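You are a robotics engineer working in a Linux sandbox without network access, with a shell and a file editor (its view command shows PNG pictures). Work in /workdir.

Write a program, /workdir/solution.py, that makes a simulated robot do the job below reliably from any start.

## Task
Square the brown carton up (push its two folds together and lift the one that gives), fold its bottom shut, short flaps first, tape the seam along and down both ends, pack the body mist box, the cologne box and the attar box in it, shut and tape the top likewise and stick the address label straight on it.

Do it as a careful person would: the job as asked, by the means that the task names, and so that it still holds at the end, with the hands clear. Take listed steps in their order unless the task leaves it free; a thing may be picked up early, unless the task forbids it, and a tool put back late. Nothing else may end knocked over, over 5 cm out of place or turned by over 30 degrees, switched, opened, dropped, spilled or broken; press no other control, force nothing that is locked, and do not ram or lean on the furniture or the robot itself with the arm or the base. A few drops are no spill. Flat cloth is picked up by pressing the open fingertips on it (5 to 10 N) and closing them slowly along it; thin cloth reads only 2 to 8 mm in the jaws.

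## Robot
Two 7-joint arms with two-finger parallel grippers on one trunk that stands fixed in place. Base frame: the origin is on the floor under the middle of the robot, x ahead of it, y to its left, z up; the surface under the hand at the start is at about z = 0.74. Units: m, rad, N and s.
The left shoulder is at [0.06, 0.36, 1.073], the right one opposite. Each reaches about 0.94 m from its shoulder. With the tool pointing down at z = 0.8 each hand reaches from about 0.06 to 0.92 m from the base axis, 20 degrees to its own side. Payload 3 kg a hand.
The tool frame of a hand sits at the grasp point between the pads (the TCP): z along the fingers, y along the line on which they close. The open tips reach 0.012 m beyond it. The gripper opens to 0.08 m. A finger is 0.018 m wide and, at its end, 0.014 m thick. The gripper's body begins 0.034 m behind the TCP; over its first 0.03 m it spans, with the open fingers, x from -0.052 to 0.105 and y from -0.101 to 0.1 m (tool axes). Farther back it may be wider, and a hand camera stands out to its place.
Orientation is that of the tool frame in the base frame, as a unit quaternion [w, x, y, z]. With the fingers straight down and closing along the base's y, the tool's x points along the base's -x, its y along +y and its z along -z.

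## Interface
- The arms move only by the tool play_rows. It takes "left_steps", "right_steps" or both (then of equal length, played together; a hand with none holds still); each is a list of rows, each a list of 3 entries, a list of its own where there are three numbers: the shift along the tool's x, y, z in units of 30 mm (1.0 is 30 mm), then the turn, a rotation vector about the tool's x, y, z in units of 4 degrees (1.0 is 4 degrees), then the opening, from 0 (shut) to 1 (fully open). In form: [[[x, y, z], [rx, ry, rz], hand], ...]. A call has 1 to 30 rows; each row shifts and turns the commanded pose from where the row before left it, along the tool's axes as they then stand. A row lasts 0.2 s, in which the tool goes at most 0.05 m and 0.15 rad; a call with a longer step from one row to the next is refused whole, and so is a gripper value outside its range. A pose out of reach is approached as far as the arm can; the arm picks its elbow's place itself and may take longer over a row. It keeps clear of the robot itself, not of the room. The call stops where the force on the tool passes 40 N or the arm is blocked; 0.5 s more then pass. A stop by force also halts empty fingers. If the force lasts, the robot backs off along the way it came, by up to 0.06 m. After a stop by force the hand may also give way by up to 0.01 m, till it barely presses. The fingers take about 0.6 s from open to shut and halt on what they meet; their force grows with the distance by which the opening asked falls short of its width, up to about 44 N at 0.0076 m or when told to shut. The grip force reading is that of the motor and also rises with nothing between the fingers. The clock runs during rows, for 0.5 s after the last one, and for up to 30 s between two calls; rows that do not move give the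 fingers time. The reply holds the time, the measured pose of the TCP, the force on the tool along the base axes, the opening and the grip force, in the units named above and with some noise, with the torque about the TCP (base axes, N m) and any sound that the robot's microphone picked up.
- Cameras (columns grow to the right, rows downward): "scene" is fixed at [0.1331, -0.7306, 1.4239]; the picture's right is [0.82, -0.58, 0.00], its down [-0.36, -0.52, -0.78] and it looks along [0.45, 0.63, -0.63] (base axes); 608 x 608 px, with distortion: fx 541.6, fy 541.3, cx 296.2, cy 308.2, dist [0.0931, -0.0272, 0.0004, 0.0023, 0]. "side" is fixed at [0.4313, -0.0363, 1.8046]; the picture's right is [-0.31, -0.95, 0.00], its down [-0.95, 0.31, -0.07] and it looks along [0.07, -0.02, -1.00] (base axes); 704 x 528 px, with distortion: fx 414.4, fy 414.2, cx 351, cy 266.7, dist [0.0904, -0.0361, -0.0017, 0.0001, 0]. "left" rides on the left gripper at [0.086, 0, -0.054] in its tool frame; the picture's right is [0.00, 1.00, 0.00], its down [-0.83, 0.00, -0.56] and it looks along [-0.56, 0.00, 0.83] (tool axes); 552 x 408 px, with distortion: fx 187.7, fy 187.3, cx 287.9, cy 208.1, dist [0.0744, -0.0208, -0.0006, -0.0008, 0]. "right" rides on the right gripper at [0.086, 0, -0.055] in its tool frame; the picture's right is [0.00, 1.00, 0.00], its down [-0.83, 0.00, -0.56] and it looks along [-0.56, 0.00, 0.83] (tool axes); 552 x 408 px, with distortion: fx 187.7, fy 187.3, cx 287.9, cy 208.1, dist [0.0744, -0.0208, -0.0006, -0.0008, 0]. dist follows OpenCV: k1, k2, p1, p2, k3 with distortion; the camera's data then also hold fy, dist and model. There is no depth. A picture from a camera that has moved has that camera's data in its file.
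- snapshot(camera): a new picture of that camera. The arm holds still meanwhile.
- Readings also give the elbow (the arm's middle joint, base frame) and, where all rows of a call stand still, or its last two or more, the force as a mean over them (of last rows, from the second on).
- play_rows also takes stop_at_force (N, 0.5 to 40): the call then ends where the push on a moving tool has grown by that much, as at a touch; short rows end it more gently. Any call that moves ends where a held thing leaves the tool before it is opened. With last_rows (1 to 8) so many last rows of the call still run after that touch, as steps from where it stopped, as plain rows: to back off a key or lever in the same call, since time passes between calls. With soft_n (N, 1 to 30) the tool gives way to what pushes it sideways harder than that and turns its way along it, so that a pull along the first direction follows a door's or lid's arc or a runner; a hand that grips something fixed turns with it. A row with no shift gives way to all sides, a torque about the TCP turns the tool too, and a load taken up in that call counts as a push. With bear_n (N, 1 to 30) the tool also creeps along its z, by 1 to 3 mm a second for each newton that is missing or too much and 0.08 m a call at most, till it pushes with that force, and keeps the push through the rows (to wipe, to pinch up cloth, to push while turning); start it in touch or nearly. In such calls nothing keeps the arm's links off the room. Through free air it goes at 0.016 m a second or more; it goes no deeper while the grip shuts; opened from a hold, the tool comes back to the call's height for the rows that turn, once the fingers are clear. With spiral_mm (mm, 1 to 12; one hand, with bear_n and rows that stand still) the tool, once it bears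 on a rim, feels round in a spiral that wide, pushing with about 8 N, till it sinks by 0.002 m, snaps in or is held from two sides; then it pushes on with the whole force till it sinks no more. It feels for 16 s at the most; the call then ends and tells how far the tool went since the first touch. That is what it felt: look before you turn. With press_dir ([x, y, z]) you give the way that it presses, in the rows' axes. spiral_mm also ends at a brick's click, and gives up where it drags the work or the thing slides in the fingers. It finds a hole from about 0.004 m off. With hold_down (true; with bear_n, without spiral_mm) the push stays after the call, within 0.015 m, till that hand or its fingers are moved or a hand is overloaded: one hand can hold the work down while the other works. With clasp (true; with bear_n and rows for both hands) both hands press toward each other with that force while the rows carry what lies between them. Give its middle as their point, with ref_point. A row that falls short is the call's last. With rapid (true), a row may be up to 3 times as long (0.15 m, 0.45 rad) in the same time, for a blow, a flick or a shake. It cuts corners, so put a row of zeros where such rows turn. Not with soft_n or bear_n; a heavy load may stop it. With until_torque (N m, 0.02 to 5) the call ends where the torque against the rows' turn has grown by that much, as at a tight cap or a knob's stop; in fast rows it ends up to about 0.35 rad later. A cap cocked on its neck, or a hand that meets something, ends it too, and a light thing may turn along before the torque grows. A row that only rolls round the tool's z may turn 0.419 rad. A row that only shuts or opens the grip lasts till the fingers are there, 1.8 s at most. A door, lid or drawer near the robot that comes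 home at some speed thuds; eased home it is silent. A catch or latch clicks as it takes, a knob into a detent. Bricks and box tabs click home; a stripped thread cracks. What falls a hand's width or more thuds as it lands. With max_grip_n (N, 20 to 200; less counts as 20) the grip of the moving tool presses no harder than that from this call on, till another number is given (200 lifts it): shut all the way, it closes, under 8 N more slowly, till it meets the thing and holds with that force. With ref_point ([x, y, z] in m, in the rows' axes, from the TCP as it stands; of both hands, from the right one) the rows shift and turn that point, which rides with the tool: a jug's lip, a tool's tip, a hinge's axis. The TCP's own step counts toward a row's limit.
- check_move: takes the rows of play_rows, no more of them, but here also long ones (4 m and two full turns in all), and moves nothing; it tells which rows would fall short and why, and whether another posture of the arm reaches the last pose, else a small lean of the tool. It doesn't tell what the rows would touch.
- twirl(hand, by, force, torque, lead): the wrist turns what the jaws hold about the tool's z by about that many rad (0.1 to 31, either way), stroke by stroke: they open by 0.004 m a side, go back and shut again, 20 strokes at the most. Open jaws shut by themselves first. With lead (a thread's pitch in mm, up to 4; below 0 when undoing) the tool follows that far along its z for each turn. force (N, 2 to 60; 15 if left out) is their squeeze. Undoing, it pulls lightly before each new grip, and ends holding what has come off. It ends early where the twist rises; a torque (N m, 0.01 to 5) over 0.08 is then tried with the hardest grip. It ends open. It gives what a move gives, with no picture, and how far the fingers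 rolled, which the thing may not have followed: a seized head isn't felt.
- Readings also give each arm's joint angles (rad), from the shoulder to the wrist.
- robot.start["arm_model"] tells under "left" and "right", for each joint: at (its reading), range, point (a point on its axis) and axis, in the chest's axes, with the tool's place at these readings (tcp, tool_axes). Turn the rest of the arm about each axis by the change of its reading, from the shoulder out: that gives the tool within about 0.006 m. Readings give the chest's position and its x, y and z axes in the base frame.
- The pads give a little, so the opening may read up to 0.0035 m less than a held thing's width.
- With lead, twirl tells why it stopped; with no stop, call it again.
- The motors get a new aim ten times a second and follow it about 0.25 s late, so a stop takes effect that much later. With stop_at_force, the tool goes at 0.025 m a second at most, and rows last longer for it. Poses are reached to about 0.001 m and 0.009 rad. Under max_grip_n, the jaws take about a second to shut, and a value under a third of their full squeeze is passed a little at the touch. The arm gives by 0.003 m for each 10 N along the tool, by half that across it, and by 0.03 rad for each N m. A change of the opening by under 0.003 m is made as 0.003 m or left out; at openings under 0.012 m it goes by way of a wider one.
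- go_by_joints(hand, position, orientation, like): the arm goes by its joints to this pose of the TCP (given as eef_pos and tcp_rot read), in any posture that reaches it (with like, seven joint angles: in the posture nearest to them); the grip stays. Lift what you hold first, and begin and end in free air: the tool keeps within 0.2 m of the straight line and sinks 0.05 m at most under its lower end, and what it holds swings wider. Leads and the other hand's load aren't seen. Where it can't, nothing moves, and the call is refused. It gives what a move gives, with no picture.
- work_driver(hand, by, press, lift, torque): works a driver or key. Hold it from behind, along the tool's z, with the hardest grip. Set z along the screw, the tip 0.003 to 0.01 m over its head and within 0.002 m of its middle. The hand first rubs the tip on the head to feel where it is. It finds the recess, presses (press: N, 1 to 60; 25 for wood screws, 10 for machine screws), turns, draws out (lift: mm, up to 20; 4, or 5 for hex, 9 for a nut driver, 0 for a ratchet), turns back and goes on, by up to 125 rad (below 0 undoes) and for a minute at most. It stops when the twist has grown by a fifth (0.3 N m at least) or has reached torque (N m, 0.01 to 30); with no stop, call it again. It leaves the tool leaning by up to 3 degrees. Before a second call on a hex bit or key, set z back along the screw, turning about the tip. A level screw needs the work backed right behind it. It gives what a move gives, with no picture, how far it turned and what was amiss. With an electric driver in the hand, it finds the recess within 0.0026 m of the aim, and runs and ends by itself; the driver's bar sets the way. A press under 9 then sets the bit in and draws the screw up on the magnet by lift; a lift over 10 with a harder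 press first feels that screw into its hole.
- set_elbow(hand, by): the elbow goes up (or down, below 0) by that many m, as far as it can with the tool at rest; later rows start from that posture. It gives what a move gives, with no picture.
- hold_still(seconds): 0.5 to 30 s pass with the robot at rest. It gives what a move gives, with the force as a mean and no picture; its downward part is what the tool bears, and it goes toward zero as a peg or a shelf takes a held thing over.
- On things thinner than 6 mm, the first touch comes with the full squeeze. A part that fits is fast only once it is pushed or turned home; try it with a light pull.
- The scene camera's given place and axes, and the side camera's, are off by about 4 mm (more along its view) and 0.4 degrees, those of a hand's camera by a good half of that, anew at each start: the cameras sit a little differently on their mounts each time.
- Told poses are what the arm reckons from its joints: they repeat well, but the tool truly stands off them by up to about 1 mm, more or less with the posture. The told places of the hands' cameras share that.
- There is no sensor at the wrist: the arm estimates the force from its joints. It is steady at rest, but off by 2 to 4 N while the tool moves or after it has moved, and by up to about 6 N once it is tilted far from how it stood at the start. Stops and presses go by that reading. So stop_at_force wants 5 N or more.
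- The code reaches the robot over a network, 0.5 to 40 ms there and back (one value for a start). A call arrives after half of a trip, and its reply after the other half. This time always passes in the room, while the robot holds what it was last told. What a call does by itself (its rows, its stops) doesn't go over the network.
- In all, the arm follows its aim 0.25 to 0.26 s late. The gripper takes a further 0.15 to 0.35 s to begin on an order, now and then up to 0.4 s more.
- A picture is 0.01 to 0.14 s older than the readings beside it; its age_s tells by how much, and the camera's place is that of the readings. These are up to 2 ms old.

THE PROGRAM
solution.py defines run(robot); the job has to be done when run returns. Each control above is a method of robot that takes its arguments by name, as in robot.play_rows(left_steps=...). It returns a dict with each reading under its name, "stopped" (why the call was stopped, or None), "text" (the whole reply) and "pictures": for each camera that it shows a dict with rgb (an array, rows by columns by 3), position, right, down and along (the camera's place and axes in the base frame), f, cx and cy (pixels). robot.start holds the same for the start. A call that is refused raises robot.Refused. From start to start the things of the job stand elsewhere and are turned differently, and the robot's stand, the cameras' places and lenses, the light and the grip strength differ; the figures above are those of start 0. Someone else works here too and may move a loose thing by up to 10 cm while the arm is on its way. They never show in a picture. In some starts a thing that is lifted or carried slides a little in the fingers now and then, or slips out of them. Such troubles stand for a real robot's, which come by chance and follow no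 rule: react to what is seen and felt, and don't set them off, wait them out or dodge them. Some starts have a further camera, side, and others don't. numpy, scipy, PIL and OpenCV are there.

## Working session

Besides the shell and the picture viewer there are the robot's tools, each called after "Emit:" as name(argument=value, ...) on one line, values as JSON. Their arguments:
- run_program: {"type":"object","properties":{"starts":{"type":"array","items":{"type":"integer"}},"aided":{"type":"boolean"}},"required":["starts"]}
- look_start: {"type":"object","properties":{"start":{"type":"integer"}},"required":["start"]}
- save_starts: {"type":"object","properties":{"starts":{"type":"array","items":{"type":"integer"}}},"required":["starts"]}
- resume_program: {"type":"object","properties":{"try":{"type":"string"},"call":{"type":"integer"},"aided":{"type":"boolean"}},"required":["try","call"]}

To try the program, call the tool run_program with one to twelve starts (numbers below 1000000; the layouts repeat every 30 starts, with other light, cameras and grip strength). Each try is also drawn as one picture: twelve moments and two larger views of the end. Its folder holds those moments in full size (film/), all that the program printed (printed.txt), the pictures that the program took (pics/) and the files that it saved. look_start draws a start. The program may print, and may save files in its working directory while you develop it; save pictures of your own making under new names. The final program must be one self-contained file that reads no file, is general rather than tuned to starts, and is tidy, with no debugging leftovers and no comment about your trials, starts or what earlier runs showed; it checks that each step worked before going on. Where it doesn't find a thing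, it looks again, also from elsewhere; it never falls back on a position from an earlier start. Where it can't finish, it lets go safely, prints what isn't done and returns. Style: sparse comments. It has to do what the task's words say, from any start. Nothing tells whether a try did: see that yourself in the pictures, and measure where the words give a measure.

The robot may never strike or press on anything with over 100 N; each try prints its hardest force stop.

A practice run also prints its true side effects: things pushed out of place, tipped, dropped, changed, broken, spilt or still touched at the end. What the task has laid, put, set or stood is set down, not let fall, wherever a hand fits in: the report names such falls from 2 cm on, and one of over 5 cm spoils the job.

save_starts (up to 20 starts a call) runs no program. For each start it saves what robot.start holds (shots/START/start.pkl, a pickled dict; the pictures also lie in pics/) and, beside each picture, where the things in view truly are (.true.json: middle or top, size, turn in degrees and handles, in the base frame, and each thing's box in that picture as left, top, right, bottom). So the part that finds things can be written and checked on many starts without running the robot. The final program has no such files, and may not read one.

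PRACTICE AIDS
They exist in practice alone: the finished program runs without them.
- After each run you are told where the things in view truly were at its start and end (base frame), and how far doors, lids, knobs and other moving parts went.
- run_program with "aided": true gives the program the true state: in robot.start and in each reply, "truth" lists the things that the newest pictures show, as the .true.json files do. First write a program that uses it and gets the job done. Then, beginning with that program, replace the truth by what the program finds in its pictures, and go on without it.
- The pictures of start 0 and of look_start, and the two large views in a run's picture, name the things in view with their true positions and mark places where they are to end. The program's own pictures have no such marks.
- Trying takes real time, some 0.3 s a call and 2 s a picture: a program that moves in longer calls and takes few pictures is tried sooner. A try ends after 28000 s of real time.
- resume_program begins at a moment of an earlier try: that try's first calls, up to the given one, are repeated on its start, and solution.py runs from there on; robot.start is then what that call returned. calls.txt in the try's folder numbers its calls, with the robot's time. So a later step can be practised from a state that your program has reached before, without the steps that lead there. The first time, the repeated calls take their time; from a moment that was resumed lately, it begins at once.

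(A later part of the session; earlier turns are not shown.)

```bash
cd /workdir && cat src/j_job.py
```

```text
# ---------------------------------------------------------------- the job

def need(condition, trouble):
    if not condition:
        raise Failed(trouble)


def hands(pair):
    return dict(zip(HANDS, pair))


class Roller:
    """Leads the gun's roller over the carton with a steady push, and learns from the push where both truly are."""

    def __init__(self, arms, carton):
        self.arms, self.carton = arms, carton
        self.offsets, self.doubt = np.zeros(3), np.diag([0.004, 0.003, 0.003]) ** 2
        self.idle, self.slack, self.width = None, None, arms.width(R)

    @staticmethod
    def effect(slope):
        """How the roller's offset along and across the gun, and the carton's along the seam, move the one on the other."""
        return vec((cos(slope), sin(slope), -1), (0, 0, 0), (sin(slope), -cos(slope), 0))

    @staticmethod
    def lever(point):
        return 0.179 * sin(point[3] + 10 - point[2])

    def give(self, point):
        return 0.00025 + 0.033 * self.lever(point) ** 2

    def hand(self, point, force=0.0, clear=0.0):
        """The pose to ask for, so that the arm, yielding to the force, has the roller at the point."""
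        t = rolling(*point, 0.00025 * force - clear)
        bend = turn(Y, deg(0.033 * force * self.lever(point)), t[:3, 3])
        return self.carton @ pose(-self.effect(point[3]) @ self.offsets) @ bend @ t

    def learn(self, point, excess):
        row = vec(cos(point[2]), 0, sin(point[2])) @ self.effect(point[3])
        gain = self.doubt @ row / (row @ self.doubt @ row + (0.0004 + self.give(point)) ** 2)
        self.offsets += gain * excess
        self.doubt += 0.0006 ** 2 * np.eye(3) - np.outer(gain, row @ self.doubt)

    def lag(self):
        return np.subtract(*(apply(t @ inv(GUN_GRIP), ROLLER) for t in (self.arms.aim[R], self.arms.measured(R))))

    def push(self, point):
        """From the force reading, and on a long lever rather from how far the roller lags."""
        give = self.give(point)
        force = np.average([self.idle - self.arms.force(R), (self.lag() - self.slack) / give], 0, [0.0007 ** 2, give ** 2])
        return force @ self.carton[:3, :3] @ vec(cos(point[2]), 0, sin(point[2]))

    def hop(self, *points):
        """Goes without pressing, as round an edge where the roller would catch, and notes the readings in free air."""
        self.arms.move(right=[self.hand(point, clear=clear) for *point, clear in points], speed=0.03, rest=2)
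        self.idle, self.slack = self.arms.force(R), self.lag()

    def touch(self, point, force=4):
        give = self.give(point)
        self.arms.reach(right=self.hand(point, clear=0.025), level=self.carton[2, 3] + 0.24)
        self.hop((*point, 0.012))
        depth = self.arms.press({R: self.arms.aim[R]}, {R: self.carton[:3, 0]}, force, give, reach=0.02, first=0.008)[R]
        self.learn(point, 0.012 + force * give - depth)

    def roll(self, points, twist):
        """twist is the torque that the fingers are to bear; not much more pries them open. True if the tape was cut."""
        arms = self.arms
        for point in points:
            force = twist / max(0.07, abs(self.lever(point)))
            for _ in range(5):
                arms.move(right=self.hand(point, force), speed=0.04, spin=0.25, rest=2)
                if point in CUTTING and arms.heard.endswith("snap"):
                    return True
                push, pried = self.push(point), max(0, arms.width(R) - self.width - 0.0002) / 0.017
                excess = (push - force) * self.give(point) + pried * abs(self.lever(point))
                self.learn(point, excess - 0.001 * (push < 1.5))
                if not ("rip" in arms.heard or pried or point in CUTTING):
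                    force *= 1.1
                elif excess > -0.2 * force * self.give(point):
                    break
            need(push > 1.5 and arms.width(R) > 0.015, "the roller lost the carton")
            arms.heard = ""
        return False


class Job:
    """Each step can be begun anew after a failure."""

    def __init__(self, robot):
        self.arms = Arms(robot)
        self.scene = Scene(self.arms)
        self.loose, self.loads, self.homes, self.lost = list(BOXES), {}, {}, []
        self.stands, self.rooms = {}, {}
        self.middle, self.upright, self.aloft = None, False, False

    def steps(self):
        return [("finding the things", self.look), ("squaring the carton up", self.erect),
                ("folding the short bottom flaps", self.fold_short), ("shutting and taping the bottom", self.shut),
                ("turning the carton over", self.turn_over), ("opening the top", self.splay),
                *(("packing the " + name, functools.partial(self.pack, name)) for name in BOXES),
                ("folding the short top flaps", self.fold_short), ("shutting and taping the top", self.shut),
                ("sticking the label on", self.stick_label)]

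    def attempt(self, step, tries=4):
        for left in reversed(range(tries)):
            try:
                return step()
            except Failed:
                self.let_go()
                if not left:
                    raise

    def let_go(self):
        """Takes the hands off the work and puts down what they hold."""
        arms = self.arms
        if self.aloft:
            drop = min(arms.aim[h][2, 3] for h in HANDS) - TABLE - 0.105
            arms.feel(6, **{h: above(arms.aim[h], -drop) for h in HANDS})
            self.aloft = False
        with contextlib.suppress(Failed):
            arms.move(**arms.aim, rest=4)
        for hand, (name, width) in list(self.loads.items()):
            if arms.width(hand) < width - 0.007:
                self.lost.append(name)
                del self.loads[hand]
        free = [h for h in HANDS if h not in self.loads]
        for hand in free:
            if arms.width(hand) < 0.03:
                arms.grip([hand], 0.05)
        arms.feel(15, **{h: arms.aim[h] @ shift(z=-0.02) for h in free})
        arms.rise(*HANDS, level=1.1)
        for hand, (name, _) in list(self.loads.items()):
            self.put(hand, self.homes[name])
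        arms.rest(*HANDS)

    # ------------------------------------------------------------ room to work

    def look(self):
        scene = self.scene
        scene.survey(["tape gun", "label", "leaflet", "flat carton", *BOXES])
        self.middle = flat_pose(max(0.53, scene.near + 0.12), 0, TABLE + 0.26, -90)
        for stage, beside in ("bottom", None), ("erect", "bottom"), ("pack", None), ("top", "pack"), ("turned", "pack"):
            rim, yaws, keys, body = STAGES[stage]
            frames = scene.stands(rim, yaws)
            scores = scene.rate(frames, keys, body)
            if stage in ("bottom", "top"):
                chain = self.arms.chains[R]
                at_gun = balls(chain.links(chain.postures(scene.places["tape gun"] @ GUN_GRIP)[0])[0], GIRTH / 2)
                scores = np.minimum(scores, [clearance(at_gun, [(t @ ON_SEAM, (0.06, 0.1, 0.25))]) / 0.03 for t in frames])
            if stage == "top":
                at_label = moved(scene.places["label"] @ vec(shift(0.05), pose()) @ LABEL_GRIP, hand_shape(0.04))
                scores = np.minimum(scores, [clearance(at_label, carton_blocks(t, SPLAYED)[:1]) / 0.02 for t in frames])
            stand = choose(frames, scores, self.stands.get(beside, self.middle))
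            way = scene.way(stand, self.stands[beside], carton_shape(rim)) if beside else stand
            self.stands[stage] = stand
            self.rooms[stage] = np.vstack([room_for(stand, keys), moved(stand, body), moved(way, carton_shape(rim))])
        del self.rooms["top"]

    def settle(self, stage):
        """Carries the open carton by its long flaps, just over the table, to where the stage is worked."""
        arms, scene, goal = self.arms, self.scene, self.stands[stage]
        for _ in range(4):
            scene.measure_carton()
            self.make_room()
            if alike(scene.carton, goal, 0.012, 4) or np.abs(scene.flaps[2:]).max() > 28:
                return
            way = scene.way(scene.carton, goal, carton_shape(goal[2, 3]))
            arms.reach(*scene.carton @ pinching(0.035), grip=0.07)
            need(not arms.feel(8, **hands(scene.carton @ pinching(0))), "the fingers came down on the carton")
            arms.grip(HANDS, 0, 20)
            need(min(map(arms.width, HANDS)) > 0.001, "the fingers missed the flaps")
            arms.both([t @ pinching(0.008) for t in way] + [goal @ pinching(0)], speed=0.08, spin=0.5, rest=1)
            arms.grip(HANDS, 0.06)
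            scene.carton, scene.flaps[2:] = goal, 0
        raise Failed("the carton could not be carried to its place")

    def make_room(self):
        for _ in range(6):
            if not self.attempt(self.park):
                return

    def park(self):
        """Moves aside a box that is in the way, or that the hand could not take for packing. False if there is none."""
        scene = self.scene
        self.find_lost()
        room, later = np.vstack(list(self.rooms.values())), carton_blocks(self.stands["pack"], SPLAYED)
        todo = [name for name in self.loose if clearance(room, [(scene.places[name] @ shift(z=BOX[2]), BOX)]) < 0.015
                or self.best_grip(name, PACKING_GRIPS, scene.blocks(name, "flat carton") + later)[0] < 0.4]
        if todo:
            near = [n for n in self.loose if any(gap(scene.places[n], scene.places[k])[0] < 0.17 for k in todo)]
            name = max(near, key=lambda n: min(0.5, self.best_grip(n, PARKING_GRIPS)[0]) + 0.45 * (n in todo))
            grip = self.take_box(name, PARKING_GRIPS)
            place = above(scene.parking(name, grip, room, later), scene.places[name][2, 3] - TABLE)
            self.put(L, place @ grip)
            scene.places[name] = place
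        return bool(todo)

    # ------------------------------------------------------------ taking and putting

    def find_lost(self):
        if self.lost:
            self.scene.survey(self.lost)
            self.lost = []
            self.arms.rest(*HANDS)

    def hover(self, name, hands_at):
        """Goes over a thing, and follows it until a look from there agrees with the look before."""
        scene = self.scene
        for _ in range(5):
            place = scene.places[name]
            goals = hands_at(place)
            close = all(gap(t, self.arms.aim[h])[0] < 0.03 for h, t in goals.items())
            self.arms.reach(**goals, level=0 if close else HIGH, grip=0.08)
            if not scene.see(name, scene.shoot(*goals), within=0.13):
                scene.survey([name], list(goals))
            elif alike(place, scene.places[name], 0.008, 6):
                return scene.places[name]
        raise Failed(f"the {name} was not found where it was")

    def best_grip(self, name, grips, blocks=None):
        frames = self.scene.places[name] @ grips
        scores = self.scene.rate(frames, AT_BOX, blocks=blocks or self.scene.around(name))
        best = (np.minimum(scores, 0.7) - 0.004 * np.arange(len(grips)) + 0.05 * (frames[:, 1, 0] - frames[:, 0, 0])).argmax()
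        return scores[best], grips[best]

    def take(self, hand, name, choose_grip, opening, widths, force):
        """Lifts a thing, after a last look from just over it. Returns the grip."""
        arms, scene = self.arms, self.scene
        for _ in range(5):
            place = self.hover(name, lambda at: {hand: above(at @ choose_grip(), 0.14)})
            grip = choose_grip()
            goal = place @ grip
            arms.move(**{hand: above(goal, 0.05)}, speed=0.15)
            if not scene.still_there(name, hand):
                continue
            arms.move(**{hand: above(goal, 0.035)}, speed=0.05, grip=opening, rest=1)
            if not arms.feel(9, **{hand: goal}):
                arms.grip([hand], max(0, widths[0] - 0.02), force)
                if widths[0] < arms.width(hand) < widths[1]:
                    self.loads[hand] = name, arms.width(hand)
                    self.homes.setdefault(name, goal)
                    arms.move(**{hand: above(goal, 0.015)}, speed=0.04)
                    return grip
                arms.grip([hand], opening)
            arms.move(**{hand: above(goal, 0.05)}, speed=0.05)
        raise Failed(f"the {name} could not be taken")

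    def take_box(self, name, grips):
        self.homes.pop(name, None)
        return self.take(L, name, lambda: self.best_grip(name, grips)[1], 0.07, (0.031, 0.057), 20)

    def check_load(self, hand):
        name, width = self.loads[hand]
        need(self.arms.width(hand) > width - 0.007, f"the {name} slipped out of the fingers")

    def carry(self, hand, goal):
        """Carries the hand's load no higher than it takes to clear the other things."""
        arms, name = self.arms, self.loads[hand][0]
        way, shape, blocks = arms.swing(hand, goal), WITH_BOX if name in BOXES else WITH_GUN, self.scene.around(name)
        for level in np.arange(TABLE + 0.1, HIGH + 0.05, 0.035):
            heights = np.linspace(max(level, way[0][2, 3]), max(level, goal[2, 3]), len(way))
            if clearance(moved([above(t, z - t[2, 3]) for t, z in zip(way, heights)], shape), blocks) > 0.015:
                break
        arms.reach(**{hand: goal}, level=level)
        self.check_load(hand)

    def put(self, hand, goal):
        arms = self.arms
        self.carry(hand, above(goal, 0.02))
        arms.feel(8, **{hand: above(goal, -0.001)})
        self.check_load(hand)
        arms.grip([hand], arms.width(hand) + 0.02)
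        del self.homes[self.loads.pop(hand)[0]]
        arms.rise(hand, level=TABLE + 0.15)

    # ------------------------------------------------------------ squaring up

    def look_at_flat(self):
        def hands_at(place):
            middle = place[:3, 3]
            return {h: viewing(np.clip(middle + (-0.04, 0.17 * SIDE[h], 0.36), (0.38, -9, 0), (0.62, 9, 9)),
                               middle + (0.03, 0.03 * SIDE[h], 0), X) for h in HANDS}
        return self.hover("flat carton", hands_at)

    def lay_out(self):
        """Slides the flat carton to where both folds can be reached."""
        arms, scene = self.arms, self.scene
        frames = vec(*(flat_pose(scene.near + x, y, TABLE, yaw)
                       for x, y, yaw in grid((0.1, 0.125, 0.15, 0.18, 0.22), np.arange(-0.25, 0.11, 0.04), (-100, -90, -80))))
        for _ in range(4):
            start = goal = self.look_at_flat()
            scores, score = scene.rate(frames, SQUEEZING, RISING_SHAPE), scene.rate(start, SQUEEZING, RISING_SHAPE)[0]
            if score < 0.5 * scores.max() or abs(yaw_of(start) + 92) > 16:
                goal = choose(frames, scores, start)
            way = scene.way(start, goal, FLAT_SHAPE)
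            self.rooms["flat"] = np.vstack([room_for(goal, SQUEEZING), moved(start if goal is start else way, FLAT_SHAPE)])
            before = arms.last["clock"]
            self.make_room()
            if goal is start:
                return start if arms.last["clock"] == before else self.look_at_flat()
            options = [shift(y=y) @ turn(Z, yaw) for yaw, y in grid((0, 20, -20, 35, -35), (0, 0.02, -0.02, 0.04, -0.04))
                       if abs(y) + 0.095 * abs(sin(yaw)) < 0.076]
            option = max(options, key=lambda t: min(0.7, scene.rate(vec(start, goal) @ t, DRAGGING).min()))
            over = hands(start @ option @ dragging(0.02))
            arms.reach(**over, grip=0.07, level=TABLE + 0.15)
            arms.press(over, {L: -Z, R: -Z}, 8, 0.0003, first=0.009)
            hold = inv(start) @ vec(arms.aim[L], arms.aim[R])
            arms.both([t @ hold for t in way[1:]], speed=0.06, spin=0.4, rest=1)
            scene.places["flat carton"] = goal
        raise Failed("the flat carton could not be slid clear")

    def squeeze(self):
        """Pushes the flat carton's folds together and lifts the right one."""
        arms, scene = self.arms, self.scene
        flat = self.lay_out()
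        arms.reach(*above(flat @ at_folds(0.014), 0.05), level=TABLE + 0.15)
        need(scene.between_hands(flat), "the flat carton was not where it had been")
        arms.both(above(flat @ at_folds(0.014), 0.02), speed=0.05, grip=0.05)
        need(not arms.feel(12, **hands(flat @ at_folds(0.014))), "the fingers came down on something")
        arms.both(flat @ at_folds(0), speed=0.02, rest=2)
        arms.both(flat @ lifting_fold(5), speed=0.012)
        arms.both([flat @ lifting_fold(angle) for angle in range(10, 26, 5)], speed=0.04, rest=2)
        need((arms.force(R) - arms.force(L)) @ flat[:3, 0] > 9, "the fold did not come up")
        return flat

    def erect(self):
        arms, scene = self.arms, self.scene
        if scene.carton is not None:
            return
        flat = self.squeeze()
        ends = [apply(t, (-0.009, 0, TIP)) for t in lifting_fold(25)]
        slope = deg(math.asin(unit(ends[1] - ends[0])[2]))
        low = flat @ pose((ends[0] + ends[1]) / 2, rot(Y, -slope))
        frames = [above(low, z) for z in (0.025, 0.05, 0.075)]
        frames += [blend(frames[-1], self.middle, min(1, f)) for f in np.arange(1, 13) / 5]
        angles = np.interp(range(15), (0, 7, 14), (28, 55, 100))
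        tilts = [(np.interp(a, (25, 55, 100), (8 - slope, 20, 90)), np.interp(a, (25, 55, 100), (20 + slope, 30, 90))) for a in angles]
        self.aloft = True
        arms.both([frame @ between_folds(a, tilt) for frame, a, tilt in zip(frames, angles, tilts)] + [
            self.middle @ between_folds(OVERBEND)], speed=0.08, spin=0.5)
        line = self.stands["erect"] @ FOLD_LINE
        frames = [self.middle @ turn(X, -roll) for roll in range(10, 91, 10)]
        frames += [blend(frames[-1], above(line, 0.1), f) for f in (0.25, 0.5, 0.75, 1)] + [above(line, 0.02)]
        arms.both([frame @ between_folds(OVERBEND) for frame in frames], speed=0.08, spin=0.5)
        arms.both([line @ between_folds(OVERBEND), line @ between_folds(60, gap_width=0.02)], speed=0.04)
        scene.carton, self.aloft = self.stands["erect"], False
        del scene.places["flat carton"], self.rooms["flat"]
        self.withdraw(turn(X, -90) @ between_folds(90, gap_width=0.1))

    def withdraw(self, pair):
        """Level hands turn down again only where they point across their forearms, lest a wrist lock."""
        self.arms.reach(*above(self.middle, 0.11) @ pair, level=TABLE + 0.37)
        self.arms.rest(*HANDS)

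    # ------------------------------------------------------------ folding and taping

    def fold_short(self):
        scene = self.scene
        for _ in range(4):
            scene.measure_carton()
            if scene.flaps[:2].min() < 62:
                self.push_short()
            elif scene.flaps[2:].min() < -25:
                self.raise_long()
            else:
                return
        raise Failed("the flaps did not stay folded")

    def push_short(self):
        """Bends the short flaps well past shut, since they spring back, and leaves along their arc."""
        arms, scene = self.arms, self.scene
        way = [(-0.02, 0.045), (0.028, 0.032), (0.028, 0), (0.024, -0.02 if self.upright else -0.024),
               (0.04, -0.014), (0.042, 0.004), (0.035, 0.03), (0.02, 0.1)]
        way = [scene.carton @ pushing(*point, tilt=20 * self.upright)
               for point in [(-0.08, 0.02), (-0.06, 0.02), (-0.045, 0.028)] * self.upright + way]
        arms.reach(*way[0], grip=0.08)
        arms.both(way[1:-4], speed=0.04, rest=10)
        arms.both(way[-4:], speed=0.05)
        scene.flaps[:2], scene.skew = 80, 0.0

    def raise_long(self):
        arms, scene = self.arms, self.scene
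        arms.reach(*scene.carton @ raising(-65), grip=0.06)
        arms.both([scene.carton @ raising(angle) for angle in range(-55, 16, 10)], speed=0.04, rest=10)
        arms.both([scene.carton @ raising(angle) for angle in (0, -15, -30, -45)], speed=0.06)
        scene.flaps[2:] = -10

    def shut(self):
        arms, scene = self.arms, self.scene
        self.settle("top" if self.upright else "bottom")
        if scene.flaps[2:].min() < 40:
            self.fold_long()
        arms.rest(R)
        on_seam = scene.carton @ ON_SEAM
        arms.reach(above(on_seam, 0.055), level=on_seam[2, 3] + 0.1, grip=0.08)
        arms.play({L: [(above(on_seam, z), np.interp(z, (0.005, 0.045), (0.045, 0.08))) for z in np.linspace(0.05, 0, 13)]})
        self.hold(on_seam, 20)
        scene.flaps[:] = 90
        scene.measure_carton([R])
        self.tape()
        need(scene.is_taped(), "the tape does not lie along the seam and down both ends")
        arms.rest(*HANDS)

    def fold_long(self):
        """Pushes one long flap after the other shut by its edge; they spring back half way."""
        arms, scene = self.arms, self.scene
        carton = scene.carton

        def edge(out, first, last):
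            return [carton @ on_edge(out, angle) for angle in np.linspace(first, last, 2 + int(abs(last - first) / 12))]

        near, far = np.where(scene.flaps[2:] > 20, scene.flaps[2:], np.minimum(scene.flaps[2:], 0)) - 12
        arms.reach(carton @ ON_SHORT_FLAPS, carton @ shift(y=0.05, z=0.03) @ on_edge(Y, far), grip=0.08)
        arms.move(right=carton @ on_edge(Y, far), speed=0.08)
        arms.move(right=edge(Y, far, 56), speed=0.035, rest=1)
        arms.move([above(arms.aim[L], 0.03), carton @ OVER_NEAR_FLAP], speed=0.1)
        arms.reach(carton @ shift(y=-0.02) @ on_edge(-Y, near), level=carton[2, 3] + 0.1)
        arms.move(right=edge(Y, 56, 88), speed=0.035)
        arms.move(edge(-Y, near, 28), speed=0.035, rest=2)
        arms.move(right=edge(Y, 88, 40) + [carton @ shift(y=0.06, z=0.05) @ on_edge(Y, 40)], speed=0.08)
        arms.move(edge(-Y, 28, 88), speed=0.035, rest=15)
        arms.move(edge(-Y, 88, 40), speed=0.08)
        scene.flaps[2:] = 50

    def hold(self, start, force):
        """The left hand, which already bears on the flaps, goes down until it holds the carton with that force."""
        for depth in np.arange(0.002, 0.0125, 0.0015):
            self.arms.move(above(start, -depth), speed=0.02, rest=2)
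            if self.arms.force(L)[2] > force - 3:
                return
        raise Failed("the hand did not come down on the flaps")

    def tape(self):
        arms, carton = self.arms, self.scene.carton
        self.take(R, "tape gun", lambda: GUN_GRIP, 0.06, (0.017, 0.027), 200)
        roller = Roller(arms, carton)
        roller.touch(UP_FIRST_END[0])
        roller.roll(UP_FIRST_END, 0.9)
        roller.hop(*ROUND_FIRST_EDGE)
        roller.roll(ONTO_SEAM, 0.72)
        arms.move(above(arms.aim[L], 0.04), speed=0.05)
        arms.travel(carton @ shift(0, -0.01, 0.04) @ BESIDE_SEAM, grip=0.08)
        arms.move([above(carton @ BESIDE_SEAM, 0.015), carton @ BESIDE_SEAM], speed=0.05)
        self.hold(carton @ BESIDE_SEAM, 16)
        roller.roll(ALONG_SEAM, 0.72)
        roller.hop(*ROUND_SECOND_EDGE)
        roller.roll(DOWN_SECOND_END, 0.82)
        cut = roller.roll(CUTTING, 0.82)
        arms.move(right=pose(carton[:3, 0] * 0.04) @ arms.aim[R], speed=0.05)
        need(cut, "the tape was not cut")
        arms.move(above(arms.aim[L], 0.1), above(arms.aim[R], 0.1), speed=0.12)
        arms.move(right=carton @ rolling(0, 0.1, -90, -105), speed=0.15)
        self.put(R, self.homes["tape gun"])

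    # ------------------------------------------------------------ packing

    def turn_over(self):
        arms, scene = self.arms, self.scene
        if self.upright:
            return
        scene.measure_carton()
        start = scene.carton @ DIAGONAL
        end = self.stands["turned"] @ TURNED_DIAGONAL
        arms.reach(*above(self.middle, 0.11) @ clasping(0.1, 76), grip=0.036)
        arms.reach(*start @ clasping(0.025, 76))
        depth = arms.press(hands(start @ clasping(0.006, 76)), {L: start[:3, 0], R: -start[:3, 0]}, 10, 0.0004, first=0.006)
        width = 0.006 - (depth[L] + depth[R]) / 2
        frames = [blend(above(start, 0.11), self.middle, f) for f in np.linspace(0, 1, 5)]
        frames += [self.middle @ turn(X, -spin) for spin in range(20, 181, 20)]
        frames += [blend(frames[-1], above(end, 0.11), f) for f in (0.25, 0.5, 0.75, 1)]
        self.aloft = True
        arms.both([above(start, 0.043) @ clasping(width, 76), *(frame @ clasping(width, 90) for frame in frames),
                   above(end, 0.025) @ clasping(width, 104)], speed=0.08, spin=0.55)
        arms.both(end @ clasping(width, 104), speed=0.025, rest=2)
        arms.both(above(end, 0.002) @ clasping(0.025, 104), speed=0.04)
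        scene.carton, scene.flaps[:], self.upright, self.aloft = self.stands["turned"], 0, True, False
        del self.rooms["bottom"]
        self.withdraw(turn(X, 180) @ clasping(0.1, 104))

    def splay(self):
        """Bends the top flaps out of the hand's way."""
        arms, scene = self.arms, self.scene
        self.settle("pack")
        for axis, most in (Y, -80), (X, -98):
            arms.reach(*scene.carton @ splaying(axis, 16), grip=0.04, level=TABLE + 0.25)
            arms.both([scene.carton @ splaying(axis, angle) for angle in np.linspace(0, most, 9)], speed=0.04, rest=5)
            arms.both([scene.carton @ splaying(axis, angle) for angle in np.linspace(most, 0.35 * most, 4)], speed=0.06)
        scene.flaps[:] = SPLAYED
        scene.measure_carton()
        need((scene.flaps - SPLAYED).max() < 18, "the top flaps did not stay open")
        arms.rest(*HANDS)

    def pack(self, name):
        arms, scene = self.arms, self.scene
        if name not in self.lost or not scene.is_packed(name):
            self.find_lost()
            goal = scene.carton @ BOX_PLACES[-len(self.loose)]
            self.take_box(name, PACKING_GRIPS)
            self.carry(L, above(goal, 0.18))
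            arms.move(above(goal, 0.05), speed=0.1)
            arms.feel(10, left=goal)
            self.check_load(L)
            arms.grip([L], arms.width(L) + 0.01)
            self.lost.append(self.loads.pop(L)[0])
            need(scene.is_packed(name), f"the {name} is not in the carton")
        self.lost.remove(name)
        self.loose.remove(name)
        del scene.places[name]

    # ------------------------------------------------------------ the label

    def take_label(self):
        arms, scene = self.arms, self.scene
        place = self.hover("label", lambda at: {R: at @ pose((0.02, -0.03, FEEDER + 0.13), axes(-Z, -Y))})
        arms.reach(right=place @ shift(0.05) @ LABEL_GRIP, grip=0.04, level=TABLE + 0.22)
        arms.move(right=place @ LABEL_GRIP, speed=0.04, rest=1)
        arms.move(right=above(place @ LABEL_GRIP, 0.006), speed=0.006, grip=0, max_grip_n=20, rest=3)
        arms.move(right=[place @ shift(x, -0.002, z) @ LABEL_GRIP for x, z in ((0, 0.012), (0.003, 0.03), (0.008, 0.1))], speed=0.03)

    def stick_label(self):
        arms, scene = self.arms, self.scene
        scene.measure_carton()
        arms.rest(*HANDS)
        if scene.see_label(scene.carton @ LABEL_PLACE) is None:
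            arms.rest(L)
            self.take_label()
            self.lay_label()
        lie = scene.see_label(scene.carton @ LABEL_PLACE)
        need(lie is not None and abs(yaw_of(lie)) < 8, "the label does not lie straight on the carton")

    def lay_label(self):
        """The right hand lays the label's free edge on, the left presses that down and then the rest."""
        arms, scene, carton = self.arms, self.scene, self.scene.carton
        arms.reach(right=carton @ labelling(0.03), level=TABLE + 0.22)
        slide = scene.see_label(arms.measured(R) @ LABEL_HELD)
        need(slide is not None, "the label is not in the fingers")
        mend = pose() if alike(slide, pose(), 0.006, 4) else LABEL_HELD @ inv(slide) @ inv(LABEL_HELD)
        arms.travel(carton @ shift(y=-0.02, z=0.09) @ ON_LABEL, carton @ labelling(0.03) @ mend)
        arms.move(right=carton @ labelling(0.0005) @ mend, speed=0.03, rest=2)
        arms.move(above(carton @ ON_LABEL, 0.01), grip=0.03, speed=0.08)
        arms.press({L: above(carton @ ON_LABEL, 0.004)}, {L: -Z}, 5, 0.0004, first=0.003)
        arms.move(right=carton @ labelling(0.004) @ mend, grip=0.008, rest=5)
        arms.move(right=[carton @ labelling(0.002, back) @ mend for back in (0.012, 0.04)], speed=0.025)
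        arms.move(above(arms.aim[L], 0.02), carton @ labelling(0.05, 0.06), speed=0.06, grip=0.04)
        for across in 0.022, 0.044, -0.004:
            over = carton @ shift(y=across, z=0.004) @ ON_LABEL
            arms.move(above(over, 0.01), speed=0.06)
            arms.press({L: over}, {L: -Z}, 8, 0.0004, first=0.003)
            arms.move(above(over, 0.01), speed=0.06)
        arms.rest(*HANDS)


def run(robot):
    job = Job(robot)
    steps = job.steps()
    for k, (_, step) in enumerate(steps):
        try:
            job.attempt(step)
        except (Failed, robot.Refused) as trouble:
            print(f"Stopped: {trouble}. Not done: " + "; ".join(name for name, _ in steps[k:]) + ".")
            return
    job.arms.rest(*HANDS)
```

```bash
cd /workdir && cat src/e_poses.py src/i_keys.py src/c_arms.py
```

```text
# ---------------------------------------------------------------- the things, and how the hands meet them
# The standing carton's frame has x along the seam, toward where the tape ends, and lies at the height of its rim.
# A pair holds the left and the right hand's pose.

TABLE = 0.74
CARD, FLAP = 0.0035, 0.0705
INNER = vec(0.1, 0.07, 0)
OUTER = INNER + CARD
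SIDES = -X, X, -Y, Y
UPENDED, UPRIGHT = TABLE + 0.168, TABLE + 0.1
SHUT = 0.0055
TIP = 0.012
FLAT = vec(0.1685, 0.122, 0)
BOX = vec(0.05, 0.026, 0.018)
LABEL = vec(0.038, 0.04, 0)
FEEDER = 0.075
HUB = vec(0.0356, 0.0093, 0.054)
ROLLER = vec(0.1363, -0.0485, 0.029)
GUN_GRIP = pose((-0.04, -0.0175, 0.029), down(0))
GUN_SHAPE = np.vstack([balls(np.linspace((-0.14, -0.0175, 0.029), (-0.03, -0.0175, 0.029), 6), 0.017),
                       balls([HUB + (0.03 * cos(a), 0.03 * sin(a), -0.025) for a in range(0, 360, 45)], 0.032),
                       balls(np.linspace((0.02, -0.04, 0.029), (0.13, -0.04, 0.029), 4), 0.029)])
BOX_SHAPE = balls(grid([-0.032, 0, 0.032], [-0.008, 0.008], [0.018]), 0.021)
LABEL_GRIP = pose((0.032, -0.031, FEEDER), axes((-cos(38), 0, -sin(38)), -Y))


def rectangle(half, z):
    return vec((-1, -1, 0), (1, -1, 0), (1, 1, 0), (-1, 1, 0)) * half + Z * z


def hoops(*outlines):
    return balls(np.vstack([np.linspace(c, np.roll(c, -1, 0), 9).reshape(-1, 3) for c in outlines]), 0)


def carton_shape(rim):
    return hoops(*(rectangle(OUTER, z) for z in (TABLE - rim + 0.02, TABLE - rim + 0.07, FLAP)))


def on_flap(out, angle, along, off=0.0):
    """A point on the flap at the side `out`, folded in by that angle, `off` its inner face."""
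    hinge = out * INNER + Z * CARD * abs(out[1])
    return hinge + (Z * cos(angle) - out * sin(angle)) * along + (out * cos(angle) + Z * sin(angle)) * off


def tips_at(point, out, tilt):
    """The hand leans toward `out` by tilt, with its camera on that side."""
    return pose(point, axes(-Z * cos(tilt) - out * sin(tilt), out * cos(tilt) - Z * sin(tilt))) @ shift(z=-TIP)


def corners_at(point, out, tilt):
    """The leading corners of both fingertips at a point."""
    return tips_at(point, out, tilt) @ shift(0.009 if tilt <= 90 else -0.009)


def dragging(height):
    return vec(*(tips_at(out * 0.095 + Z * height, out, 4) for out in (-X, X)))


def at_folds(gap_width):
    return vec(corners_at(vec(-0.166 - gap_width, 0, 0.0035), -X, 8), corners_at(vec(0.165 + gap_width, 0, 0.0068), X, 16))


def lifting_fold(angle):
    return vec(at_folds(0)[0], corners_at(vec(0.03 + 0.135 * cos(angle), 0, 0.004 + 0.14 * sin(angle)), X, 20))


def between_folds(angle, tilts=(90, 90), gap_width=0.0):
    """The hands at the two folds of the carton, which is open by that angle, in the frame of the line between them."""
    half = math.hypot(0.1 + 0.07 * cos(angle), 0.07 * sin(angle)) + gap_width
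    return vec(*(corners_at(out * half, out, tilt) for out, tilt in zip((-X, X), tilts)))


def pushing(inside, height, tilt=0):
    """The back of one finger of each open hand on a short flap, the other finger outside the wall."""
    hand = turn(X, -tilt) @ pose(Z * TIP, axes(-Z, -Y))
    return vec(*(pose(out * (INNER[0] - inside + 0.056) + (0, -0.03 * sin(tilt), height + 0.009 * sin(tilt))) @ hand
                 for out in (-X, X)))


def pinching(height):
    return vec(*(tips_at(vec(0.05, 0.072, 0) * s + Z * (0.044 + height), X * s, 15) for s in (-1, 1)))


def on_edge(out, angle):
    return tips_at(on_flap(out, angle, FLAP, CARD), out, np.interp(angle, (-30, 0, 56, 90), (50, 45, 42, 27)) + 5 * out[1])


def splaying(axis, angle):
    tilt = np.interp(angle, (-100, -50, 16), (-10, 0, 30 if axis[1] else 10))
    return vec(*(tips_at(on_flap(out, angle, 0.058, -0.009 * abs(cos(angle + tilt))), out, tilt) for out in (-axis, axis)))


def raising(angle):
    return vec(*(corners_at(on_flap(out, angle, FLAP, CARD) - Z * 0.014, out, tilt) for out, tilt in ((-Y, 0), (Y, 22))))


def clasping(gap_width, tilt):
    """The open fingers astride two opposite upright edges, in the frame of the line between them."""
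    return vec(*(corners_at(out * (0.1106 + gap_width) + Z * math.copysign(0.009, 90 - tilt), out, tilt) for out in (-X, X)))


def rolling(along, height, facing, slope, depth=0.0):
    """The hand with the gun, whose roller is pressed `depth` into a point of the seam's plane."""
    centre = vec(along, 0, SHUT + height) + vec(cos(facing), 0, sin(facing)) * (depth - 0.0155)
    return pose(centre, axes(Y, vec(cos(slope), 0, sin(slope)))) @ pose(-ROLLER) @ GUN_GRIP


def box_grip(offset=0.036, roll=0, pitch=0):
    return shift(offset, 0, 0.034) @ turn(X, roll) @ turn(Y, pitch) @ pose(r=axes(-Z, X))


def box_in(along, roll, pitch, floor):
    """A box lies across the carton with one end just over the floor: the hand does not fit in any deeper."""
    box = pose(r=Rotation.from_rotvec(np.radians([-pitch, roll, 0])).as_matrix() @ rot(Z, -90))
    corner = min(rectangle(BOX, 0), key=lambda c: apply(box, c)[2])
    low, hand = apply(box, corner), box @ box_grip()
    return shift(along + corner[1] - low[0], -0.028 - hand[1, 3], TABLE - UPRIGHT + floor - low[2]) @ hand


def labelling(height, back=0.0):
    return pose((0.031, -0.005, SHUT + height), axes((0, -cos(18), -sin(18)), X)) @ shift(z=-0.07 - back)


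FOLD_LINE = shift(z=-0.0455) @ turn(Z, 38) @ turn(X, -90)
OVERBEND = 134
ON_SHORT_FLAPS = pose((0, -0.035, 0.0075), axes(-Z, -Y))
OVER_NEAR_FLAP = shift(0, -0.04, 0.092) @ ON_SHORT_FLAPS
ON_SEAM = pose((0.03, 0, SHUT + 0.0023), axes(-Z, X - Y)) @ turn(Y, -15) @ shift(z=-TIP)
BESIDE_SEAM = tips_at(vec(0, -0.053, SHUT + 0.005), -Y, 36)
ON_LABEL = tips_at(vec(0, 0.013, SHUT + 0.004), -Y, 25)
LABEL_HELD = inv(pose(r=axes(-X, -Y))) @ turn(X, -8) @ turn(Y, -9) @ flat_pose(-0.033, 0.033, 0, -3.5)
LABEL_PLACE = flat_pose(0, 0.033, SHUT, 90)
BOX_PLACES = box_in(0.063, -18, 21, 0.008), box_in(-0.063, 18, 21, 0.008), box_in(0, 0, 25, 0.007)
# The roller's way: along the seam, height over the top, the direction in which it presses, the gun's slope.
UP_FIRST_END = [(-0.1035, height, 0, -65) for height in (-0.045, -0.026, -0.007)]
ONTO_SEAM = [(-0.0955, 0, -90, -72), (-0.08, 0, -90, -76), (-0.06, 0, -90, -80)]
ALONG_SEAM = [(along, 0, -90, slope) for along, slope in ((-0.025, -92), (0.01, -103), (0.045, -115), (0.075, -127), (0.099, -138))]
DOWN_SECOND_END = [(0.1035, height, -180, -142) for height in (-0.009, -0.027, -0.045)]
ROUND_FIRST_EDGE = [(-0.1035, -0.004, -20, -66, -0.003), (-0.1035, -0.001, -45, -68, 0), (-0.1, 0, -75, -70, 0.004),
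                    (*ONTO_SEAM[0], 0.004)]
ROUND_SECOND_EDGE = [(0.1035, 0, -100, -140, 0), (0.1035, 0, -140, -142, 0.003), (0.1035, -0.003, -180, -142, 0.006),
                     (*DOWN_SECOND_END[0], 0.005)]
CUTTING = [(0.1035, -0.045, -180, slope) for slope in range(-136, -119, 3)]


# ---------------------------------------------------------------- what each stage asks of the arms
# A key holds, for one hand or both, a pose in the carton's frame and the shape of the hand with its load.

def pair_keys(opening, *pairs):
    return [{hand: (t, hand_shape(opening)) for hand, t in zip(HANDS, pair)} for pair in pairs]


def room_for(frame, keys):
    return np.vstack([moved(frame @ t, shape) for key in keys for t, shape in key.values()])


# The line between two opposite upright edges, about which the carton is turned over: before and after.
DIAGONAL = shift(z=-0.051) @ turn(Z, 31.75)
TURNED_DIAGONAL = shift(z=-0.041) @ turn(Z, -31.75) @ turn(X, 180)
WITH_GUN = np.vstack([hand_shape(0.02), moved(inv(GUN_GRIP), GUN_SHAPE)])
WITH_BOX = np.vstack([hand_shape(0.05), balls(grid(np.linspace(-0.06, 0.06, 5), [0], [0.012]), 0.035)])
FLAT_SHAPE = hoops(rectangle(FLAT, 0.005), rectangle(FLAT * 0.6, 0.005))
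RISING_SHAPE = hoops(*(rectangle(FLAT, z) for z in (0.005, 0.04, FEEDER)))
OVERBENT_SHAPE = hoops(*(apply(turn(Z, 38), vec((-0.075, 0, z), (0.073, -0.145, z), (0.075, 0, z), (-0.073, 0.145, z)))
                         for z in (-0.15, -0.093, FLAP)))
SPLAYED_SHAPE = np.vstack([carton_shape(UPRIGHT), hoops(*(rectangle(OUTER + out * FLAP, 0) for out in (X, Y)))])
DRAGGING = pair_keys(0.07, dragging(0.005), dragging(0.1))
SQUEEZING = pair_keys(0.05, at_folds(0.014), above(at_folds(0.014), 0.1), lifting_fold(25))
ERECTING = pair_keys(0.05, FOLD_LINE @ between_folds(OVERBEND), FOLD_LINE @ between_folds(60, gap_width=0.02))
CARRYING = pair_keys(0.06, pinching(0))
FOLDING = pair_keys(0.08, pushing(-0.02, 0.045), pushing(0.024, -0.024))
SHUTTING = pair_keys(0.08, (ON_SHORT_FLAPS, on_edge(Y, -10)), (ON_SHORT_FLAPS, on_edge(Y, 56)),
                     (OVER_NEAR_FLAP, on_edge(Y, 56)), (on_edge(-Y, -15), on_edge(Y, 56)),
                     (on_edge(-Y, 28), on_edge(Y, 88))) + [
    {L: (left, hand_shape(0.08)), R: (rolling(*point), WITH_GUN)}
    for left, point in ((ON_SEAM, (*UP_FIRST_END[0], -0.02)), (ON_SEAM, UP_FIRST_END[0]), (ON_SEAM, ONTO_SEAM[-1]),
                        (BESIDE_SEAM, DOWN_SECOND_END[-1]), (BESIDE_SEAM, (*CUTTING[2], -0.03)))]
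LIFTING = pair_keys(0.036, *(DIAGONAL @ clasping(width, 76) for width in (0, 0.025)))
LOWERING = pair_keys(0.036, *(TURNED_DIAGONAL @ clasping(width, 104) for width in (0, 0.025)))
PACKING = pair_keys(0.04, *(splaying(axis, angle) for axis in (X, Y) for angle in (16, -90)), pushing(-0.08, 0.02, 20),
                    pushing(0.024, -0.02, 20), raising(-65), raising(15)) + [{L: (t, hand_shape(0.06))} for t in BOX_PLACES] + CARRYING
LABELLING = pair_keys(0.03, (ON_LABEL, labelling(0)), (ON_LABEL, labelling(0, 0.04)))
AT_BOX = [{L: (shift(z=-back), hand_shape(0.07))} for back in (0, 0.06, 0.12, 0.25)]
# For each stage: the height of the rim, the yaws to choose from, the keys, and the carton's shape.
STAGES = {"erect": (UPENDED, range(-144, -111, 8), ERECTING + FOLDING + CARRYING, OVERBENT_SHAPE),
          "bottom": (UPENDED, range(-200, -111, 8), SHUTTING + LIFTING + CARRYING, carton_shape(UPENDED)),
          "turned": (UPRIGHT, range(-84, -51, 8), LOWERING + CARRYING, carton_shape(UPRIGHT)),
          "pack": (UPRIGHT, range(-152, -95, 8), PACKING, SPLAYED_SHAPE),
          "top": (UPRIGHT, range(-200, -111, 8), SHUTTING + LABELLING + CARRYING, carton_shape(UPRIGHT))}
SPLAYED = -50, -50, -40, -40
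PACKING_GRIPS = vec(*(turn(Z, yaw) @ box_grip() for yaw in (0, 180)))
PARKING_GRIPS = vec(*(turn(Z, yaw) @ box_grip(offset, roll, pitch)
                      for pitch, offset, roll, yaw in grid((0, -25, 25), (0, 0.03, -0.03), (0, 15, -15), (0, 180))))


# ---------------------------------------------------------------- arms

HIGH = 1.05


class Arms:
    """Turns poses in the base frame into rows and keeps track of what was commanded."""

    def __init__(self, robot):
        self.robot = robot
        self.last = robot.start
        self.chains = {h: Chain(robot.start["arm_model"][h], robot.start["chest position"]) for h in HANDS}
        self.aim = {h: self.measured(h) for h in HANDS}
        self.opening = {h: min(0.08, self.width(h)) for h in HANDS}
        self.jolted = set()
        self.heard = ""

    def measured(self, hand):
        w, x, y, z = self.last[hand + "_tcp_rot"]
        return pose(self.last[hand + "_eef_pos"], Rotation.from_quat([x, y, z, w]).as_matrix())

    def width(self, hand):
        return self.last[hand + "_grip_width"]

    def force(self, hand):
        return np.array(self.last[hand + "_wrist_force"])

    def joints(self, hand):
        return np.array(self.last[hand + "_joint angles"])

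    def play(self, steps, **options):
        """steps: for each hand a list of (pose, opening), one for each row."""
        count = len(next(iter(steps.values())))
        size = math.ceil(count / math.ceil(count / 30))
        for first in range(0, count, size):
            rows = {}
            for hand, path in steps.items():
                at, rows[hand + "_steps"] = self.aim[hand], []
                for t, opening in path[first:first + size]:
                    move = at[:3, :3].T @ (t[:3, 3] - at[:3, 3]) / 0.03
                    spin = np.degrees(turn_between(at, t)) / 4
                    rows[hand + "_steps"].append([move.tolist(), spin.tolist(), min(1.0, float(opening) / 0.08)])
                    at = t
                self.aim[hand], self.opening[hand] = at, opening
            self.last = self.robot.play_rows(**rows, **options)
            self.heard += " ".join(line for line in self.last["text"].splitlines() if line.startswith("heard"))
            self.check(steps)

    def check(self, hands):
        why = self.last["stopped"]
        astray = any(d > 0.02 or a > 0.15 for d, a in (gap(self.aim[h], self.measured(h)) for h in hands))
        if not why and (astray or "out of reach" in self.last["text"]):
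            why = "a pose was out of reach"
        if why:
            self.aim.update({h: self.measured(h) for h in hands})
            self.jolted.update(hands)
            raise Failed(why)

    def move(self, left=None, right=None, speed=0.22, spin=0.7, grip=None, rest=0, **options):
        """Goes through one pose or a list of poses with either hand or both in step."""
        paths = {h: np.reshape(p, (-1, 4, 4)) for h, p in ((L, left), (R, right)) if p is not None}
        opening = {h: self.opening[h] if grip is None else grip for h in paths}
        at = {h: self.aim[h] for h in paths}
        steps = {h: [] for h in paths}
        for k in range(max(map(len, paths.values()))):
            to = {h: p[min(k, len(p) - 1)] for h, p in paths.items()}
            need = max(max(d / speed, a / spin) for d, a in (gap(at[h], to[h]) for h in paths))
            count = max(1, math.ceil(need / 0.2 - 1e-6))
            for h in paths:
                steps[h] += [(blend(at[h], to[h], (i + 1) / count), opening[h]) for i in range(count)]
            at = to
        for h in paths:
            steps[h] += steps[h][-1:] * rest
        self.play(steps, **options)

    def both(self, pairs, **options):
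        self.move(*np.swapaxes(np.reshape(pairs, (-1, 2, 4, 4)), 0, 1), **options)

    def feel(self, force, **goals):
        """Goes slowly and stops at a touch of that force. True if it did."""
        try:
            self.move(**goals, speed=0.024, stop_at_force=force)
        except Failed:
            return True
        return False

    def swing(self, hand, goal):
        """A straight way to the goal that turns the wrist the way round that keeps it within its range."""
        at, chain = self.aim[hand], self.chains[hand]
        start = lean_and_yaw(at, 0)
        end = lean_and_yaw(goal, start[2])
        ways = [[pose(at[:3, 3] + (goal[:3, 3] - at[:3, 3]) * f, leaning(*(start + (e - start) * f)))
                 for f in np.linspace(0, 1, 9)] for e in (end, end - Z * math.copysign(360, end[2] - start[2]))]
        twists = np.unwrap(chain.postures(ways)[0][:, 6].reshape(2, -1))
        twists = twists[:, -1] - twists[:, 0] + self.joints(hand)[6]
        return ways[np.abs(twists - EASY[6]).argmin()]

    def travel(self, left=None, right=None, speed=0.22, spin=0.7, **options):
        """Goes through free air."""
        ways = {h: self.swing(h, goal) for h, goal in ((L, left), (R, right)) if goal is not None}
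        ways = {h: [way[0], *self.chains[h].uncramped(way[1:])] for h, way in ways.items()}
        need = max(max(d / speed, a / spin) for way in ways.values() for d, a in map(gap, way, way[1:]))
        stages = np.linspace(0, 8, math.ceil(8 * need / 0.2 + 1e-3) + 1)[1:] - 1e-9
        self.move(**{h: [blend(way[int(s)], way[int(s) + 1], s % 1) for s in stages] for h, way in ways.items()},
                  speed=speed * 1.02, spin=spin * 1.02, **options)
        for hand in self.jolted & set(ways):
            self.aim[hand] = self.measured(hand)
            self.jolted.remove(hand)
        for hand in ways:
            self.unwind(hand)

    def rise(self, *hands, level=HIGH):
        low = {h: above(self.aim[h], level - self.aim[h][2, 3]) for h in hands if self.aim[h][2, 3] < level - 0.01}
        if low:
            self.move(**{h: self.chains[h].uncramped([blend(self.aim[h], t, 0.5), t]) for h, t in low.items()}, speed=0.18)

    def reach(self, left=None, right=None, level=HIGH, **options):
        """Goes up, across and down to the poses, slowly at the end."""
        goals = {h: t for h, t in ((L, left), (R, right)) if t is not None}
        self.rise(*goals, level=level)
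        self.travel(**{h: above(t, max(0, level - t[2, 3])) for h, t in goals.items()}, **options)
        drop = max(level - t[2, 3] for t in goals.values())
        if drop > 0:
            heights = [z for z in (0.035, 0.02, 0.01) if z < drop] + [0]
            self.move(**{h: [blend(t, self.aim[h], z / drop) for z in heights] for h, t in goals.items()}, speed=0.15)

    def rest(self, *hands):
        other = [self.aim[h][1, 3] for h in HANDS if h not in hands]
        self.reach(**{h: pose((0.48, SIDE[h] * (0.33 + max(SIDE[h] * y for y in [0] + other)), 1.1), down(-45 * SIDE[h]))
                      for h in hands})
        for hand in hands:
            self.unwind(hand, freely=True)

    def grip(self, hands, opening, force=200):
        self.move(**{h: self.aim[h] for h in hands}, grip=opening, rest=5, max_grip_n=force)

    def press(self, starts, towards, force, give, reach=0.012, first=0.0):
        """From poses just clear of a thing, the hands go on until each pushes with that force. Returns how far.

        give is how far a hand yields for each newton; the first step is `first` longer.
        """
        self.move(**starts, speed=0.05, rest=2)
        idle = {h: self.force(h) for h in starts}
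        depth = {h: first + 0.6 * force * give for h in starts}
        for _ in range(10):
            self.move(**{h: pose(towards[h] * depth[h]) @ starts[h] for h in starts}, speed=0.015, rest=2)
            missing = {h: force - (idle[h] - self.force(h)) @ towards[h] for h in starts}
            if all(-0.5 * force < m < 0.2 * force for m in missing.values()):
                break
            depth = {h: depth[h] + 0.8 * missing[h] * give for h in starts}
            if max(depth.values()) > first + force * give + reach:
                raise Failed("a hand met nothing where it was to press")
        return depth

    def unwind(self, hand, freely=False):
        """Brings a twisted arm back to its comfortable posture; unless freely, in steps that hardly move the hand."""
        t, chain, now = self.aim[hand], self.chains[hand], self.joints(hand)
        easy = chain.postures(t)[0][0]
        count = round(np.abs(easy - now).max() / 0.5)
        if not count:
            return
        way, margins = chain.postures([t] * (count + 1), np.linspace(now, easy, count + 1))
        if np.abs(np.diff(way, axis=0)).max() > 0.9 or margins[1:].min() < 0:
            way = [now, easy] if freely else []
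        x, y, z, w = Rotation.from_matrix(t[:3, :3]).as_quat()
        for joints in way[1:]:
            try:
                self.last = self.robot.go_by_joints(hand=hand, position=t[:3, 3].tolist(), orientation=[w, x, y, z],
                                                    like=joints.tolist())
            except self.robot.Refused:
                return
            self.check([hand])
```

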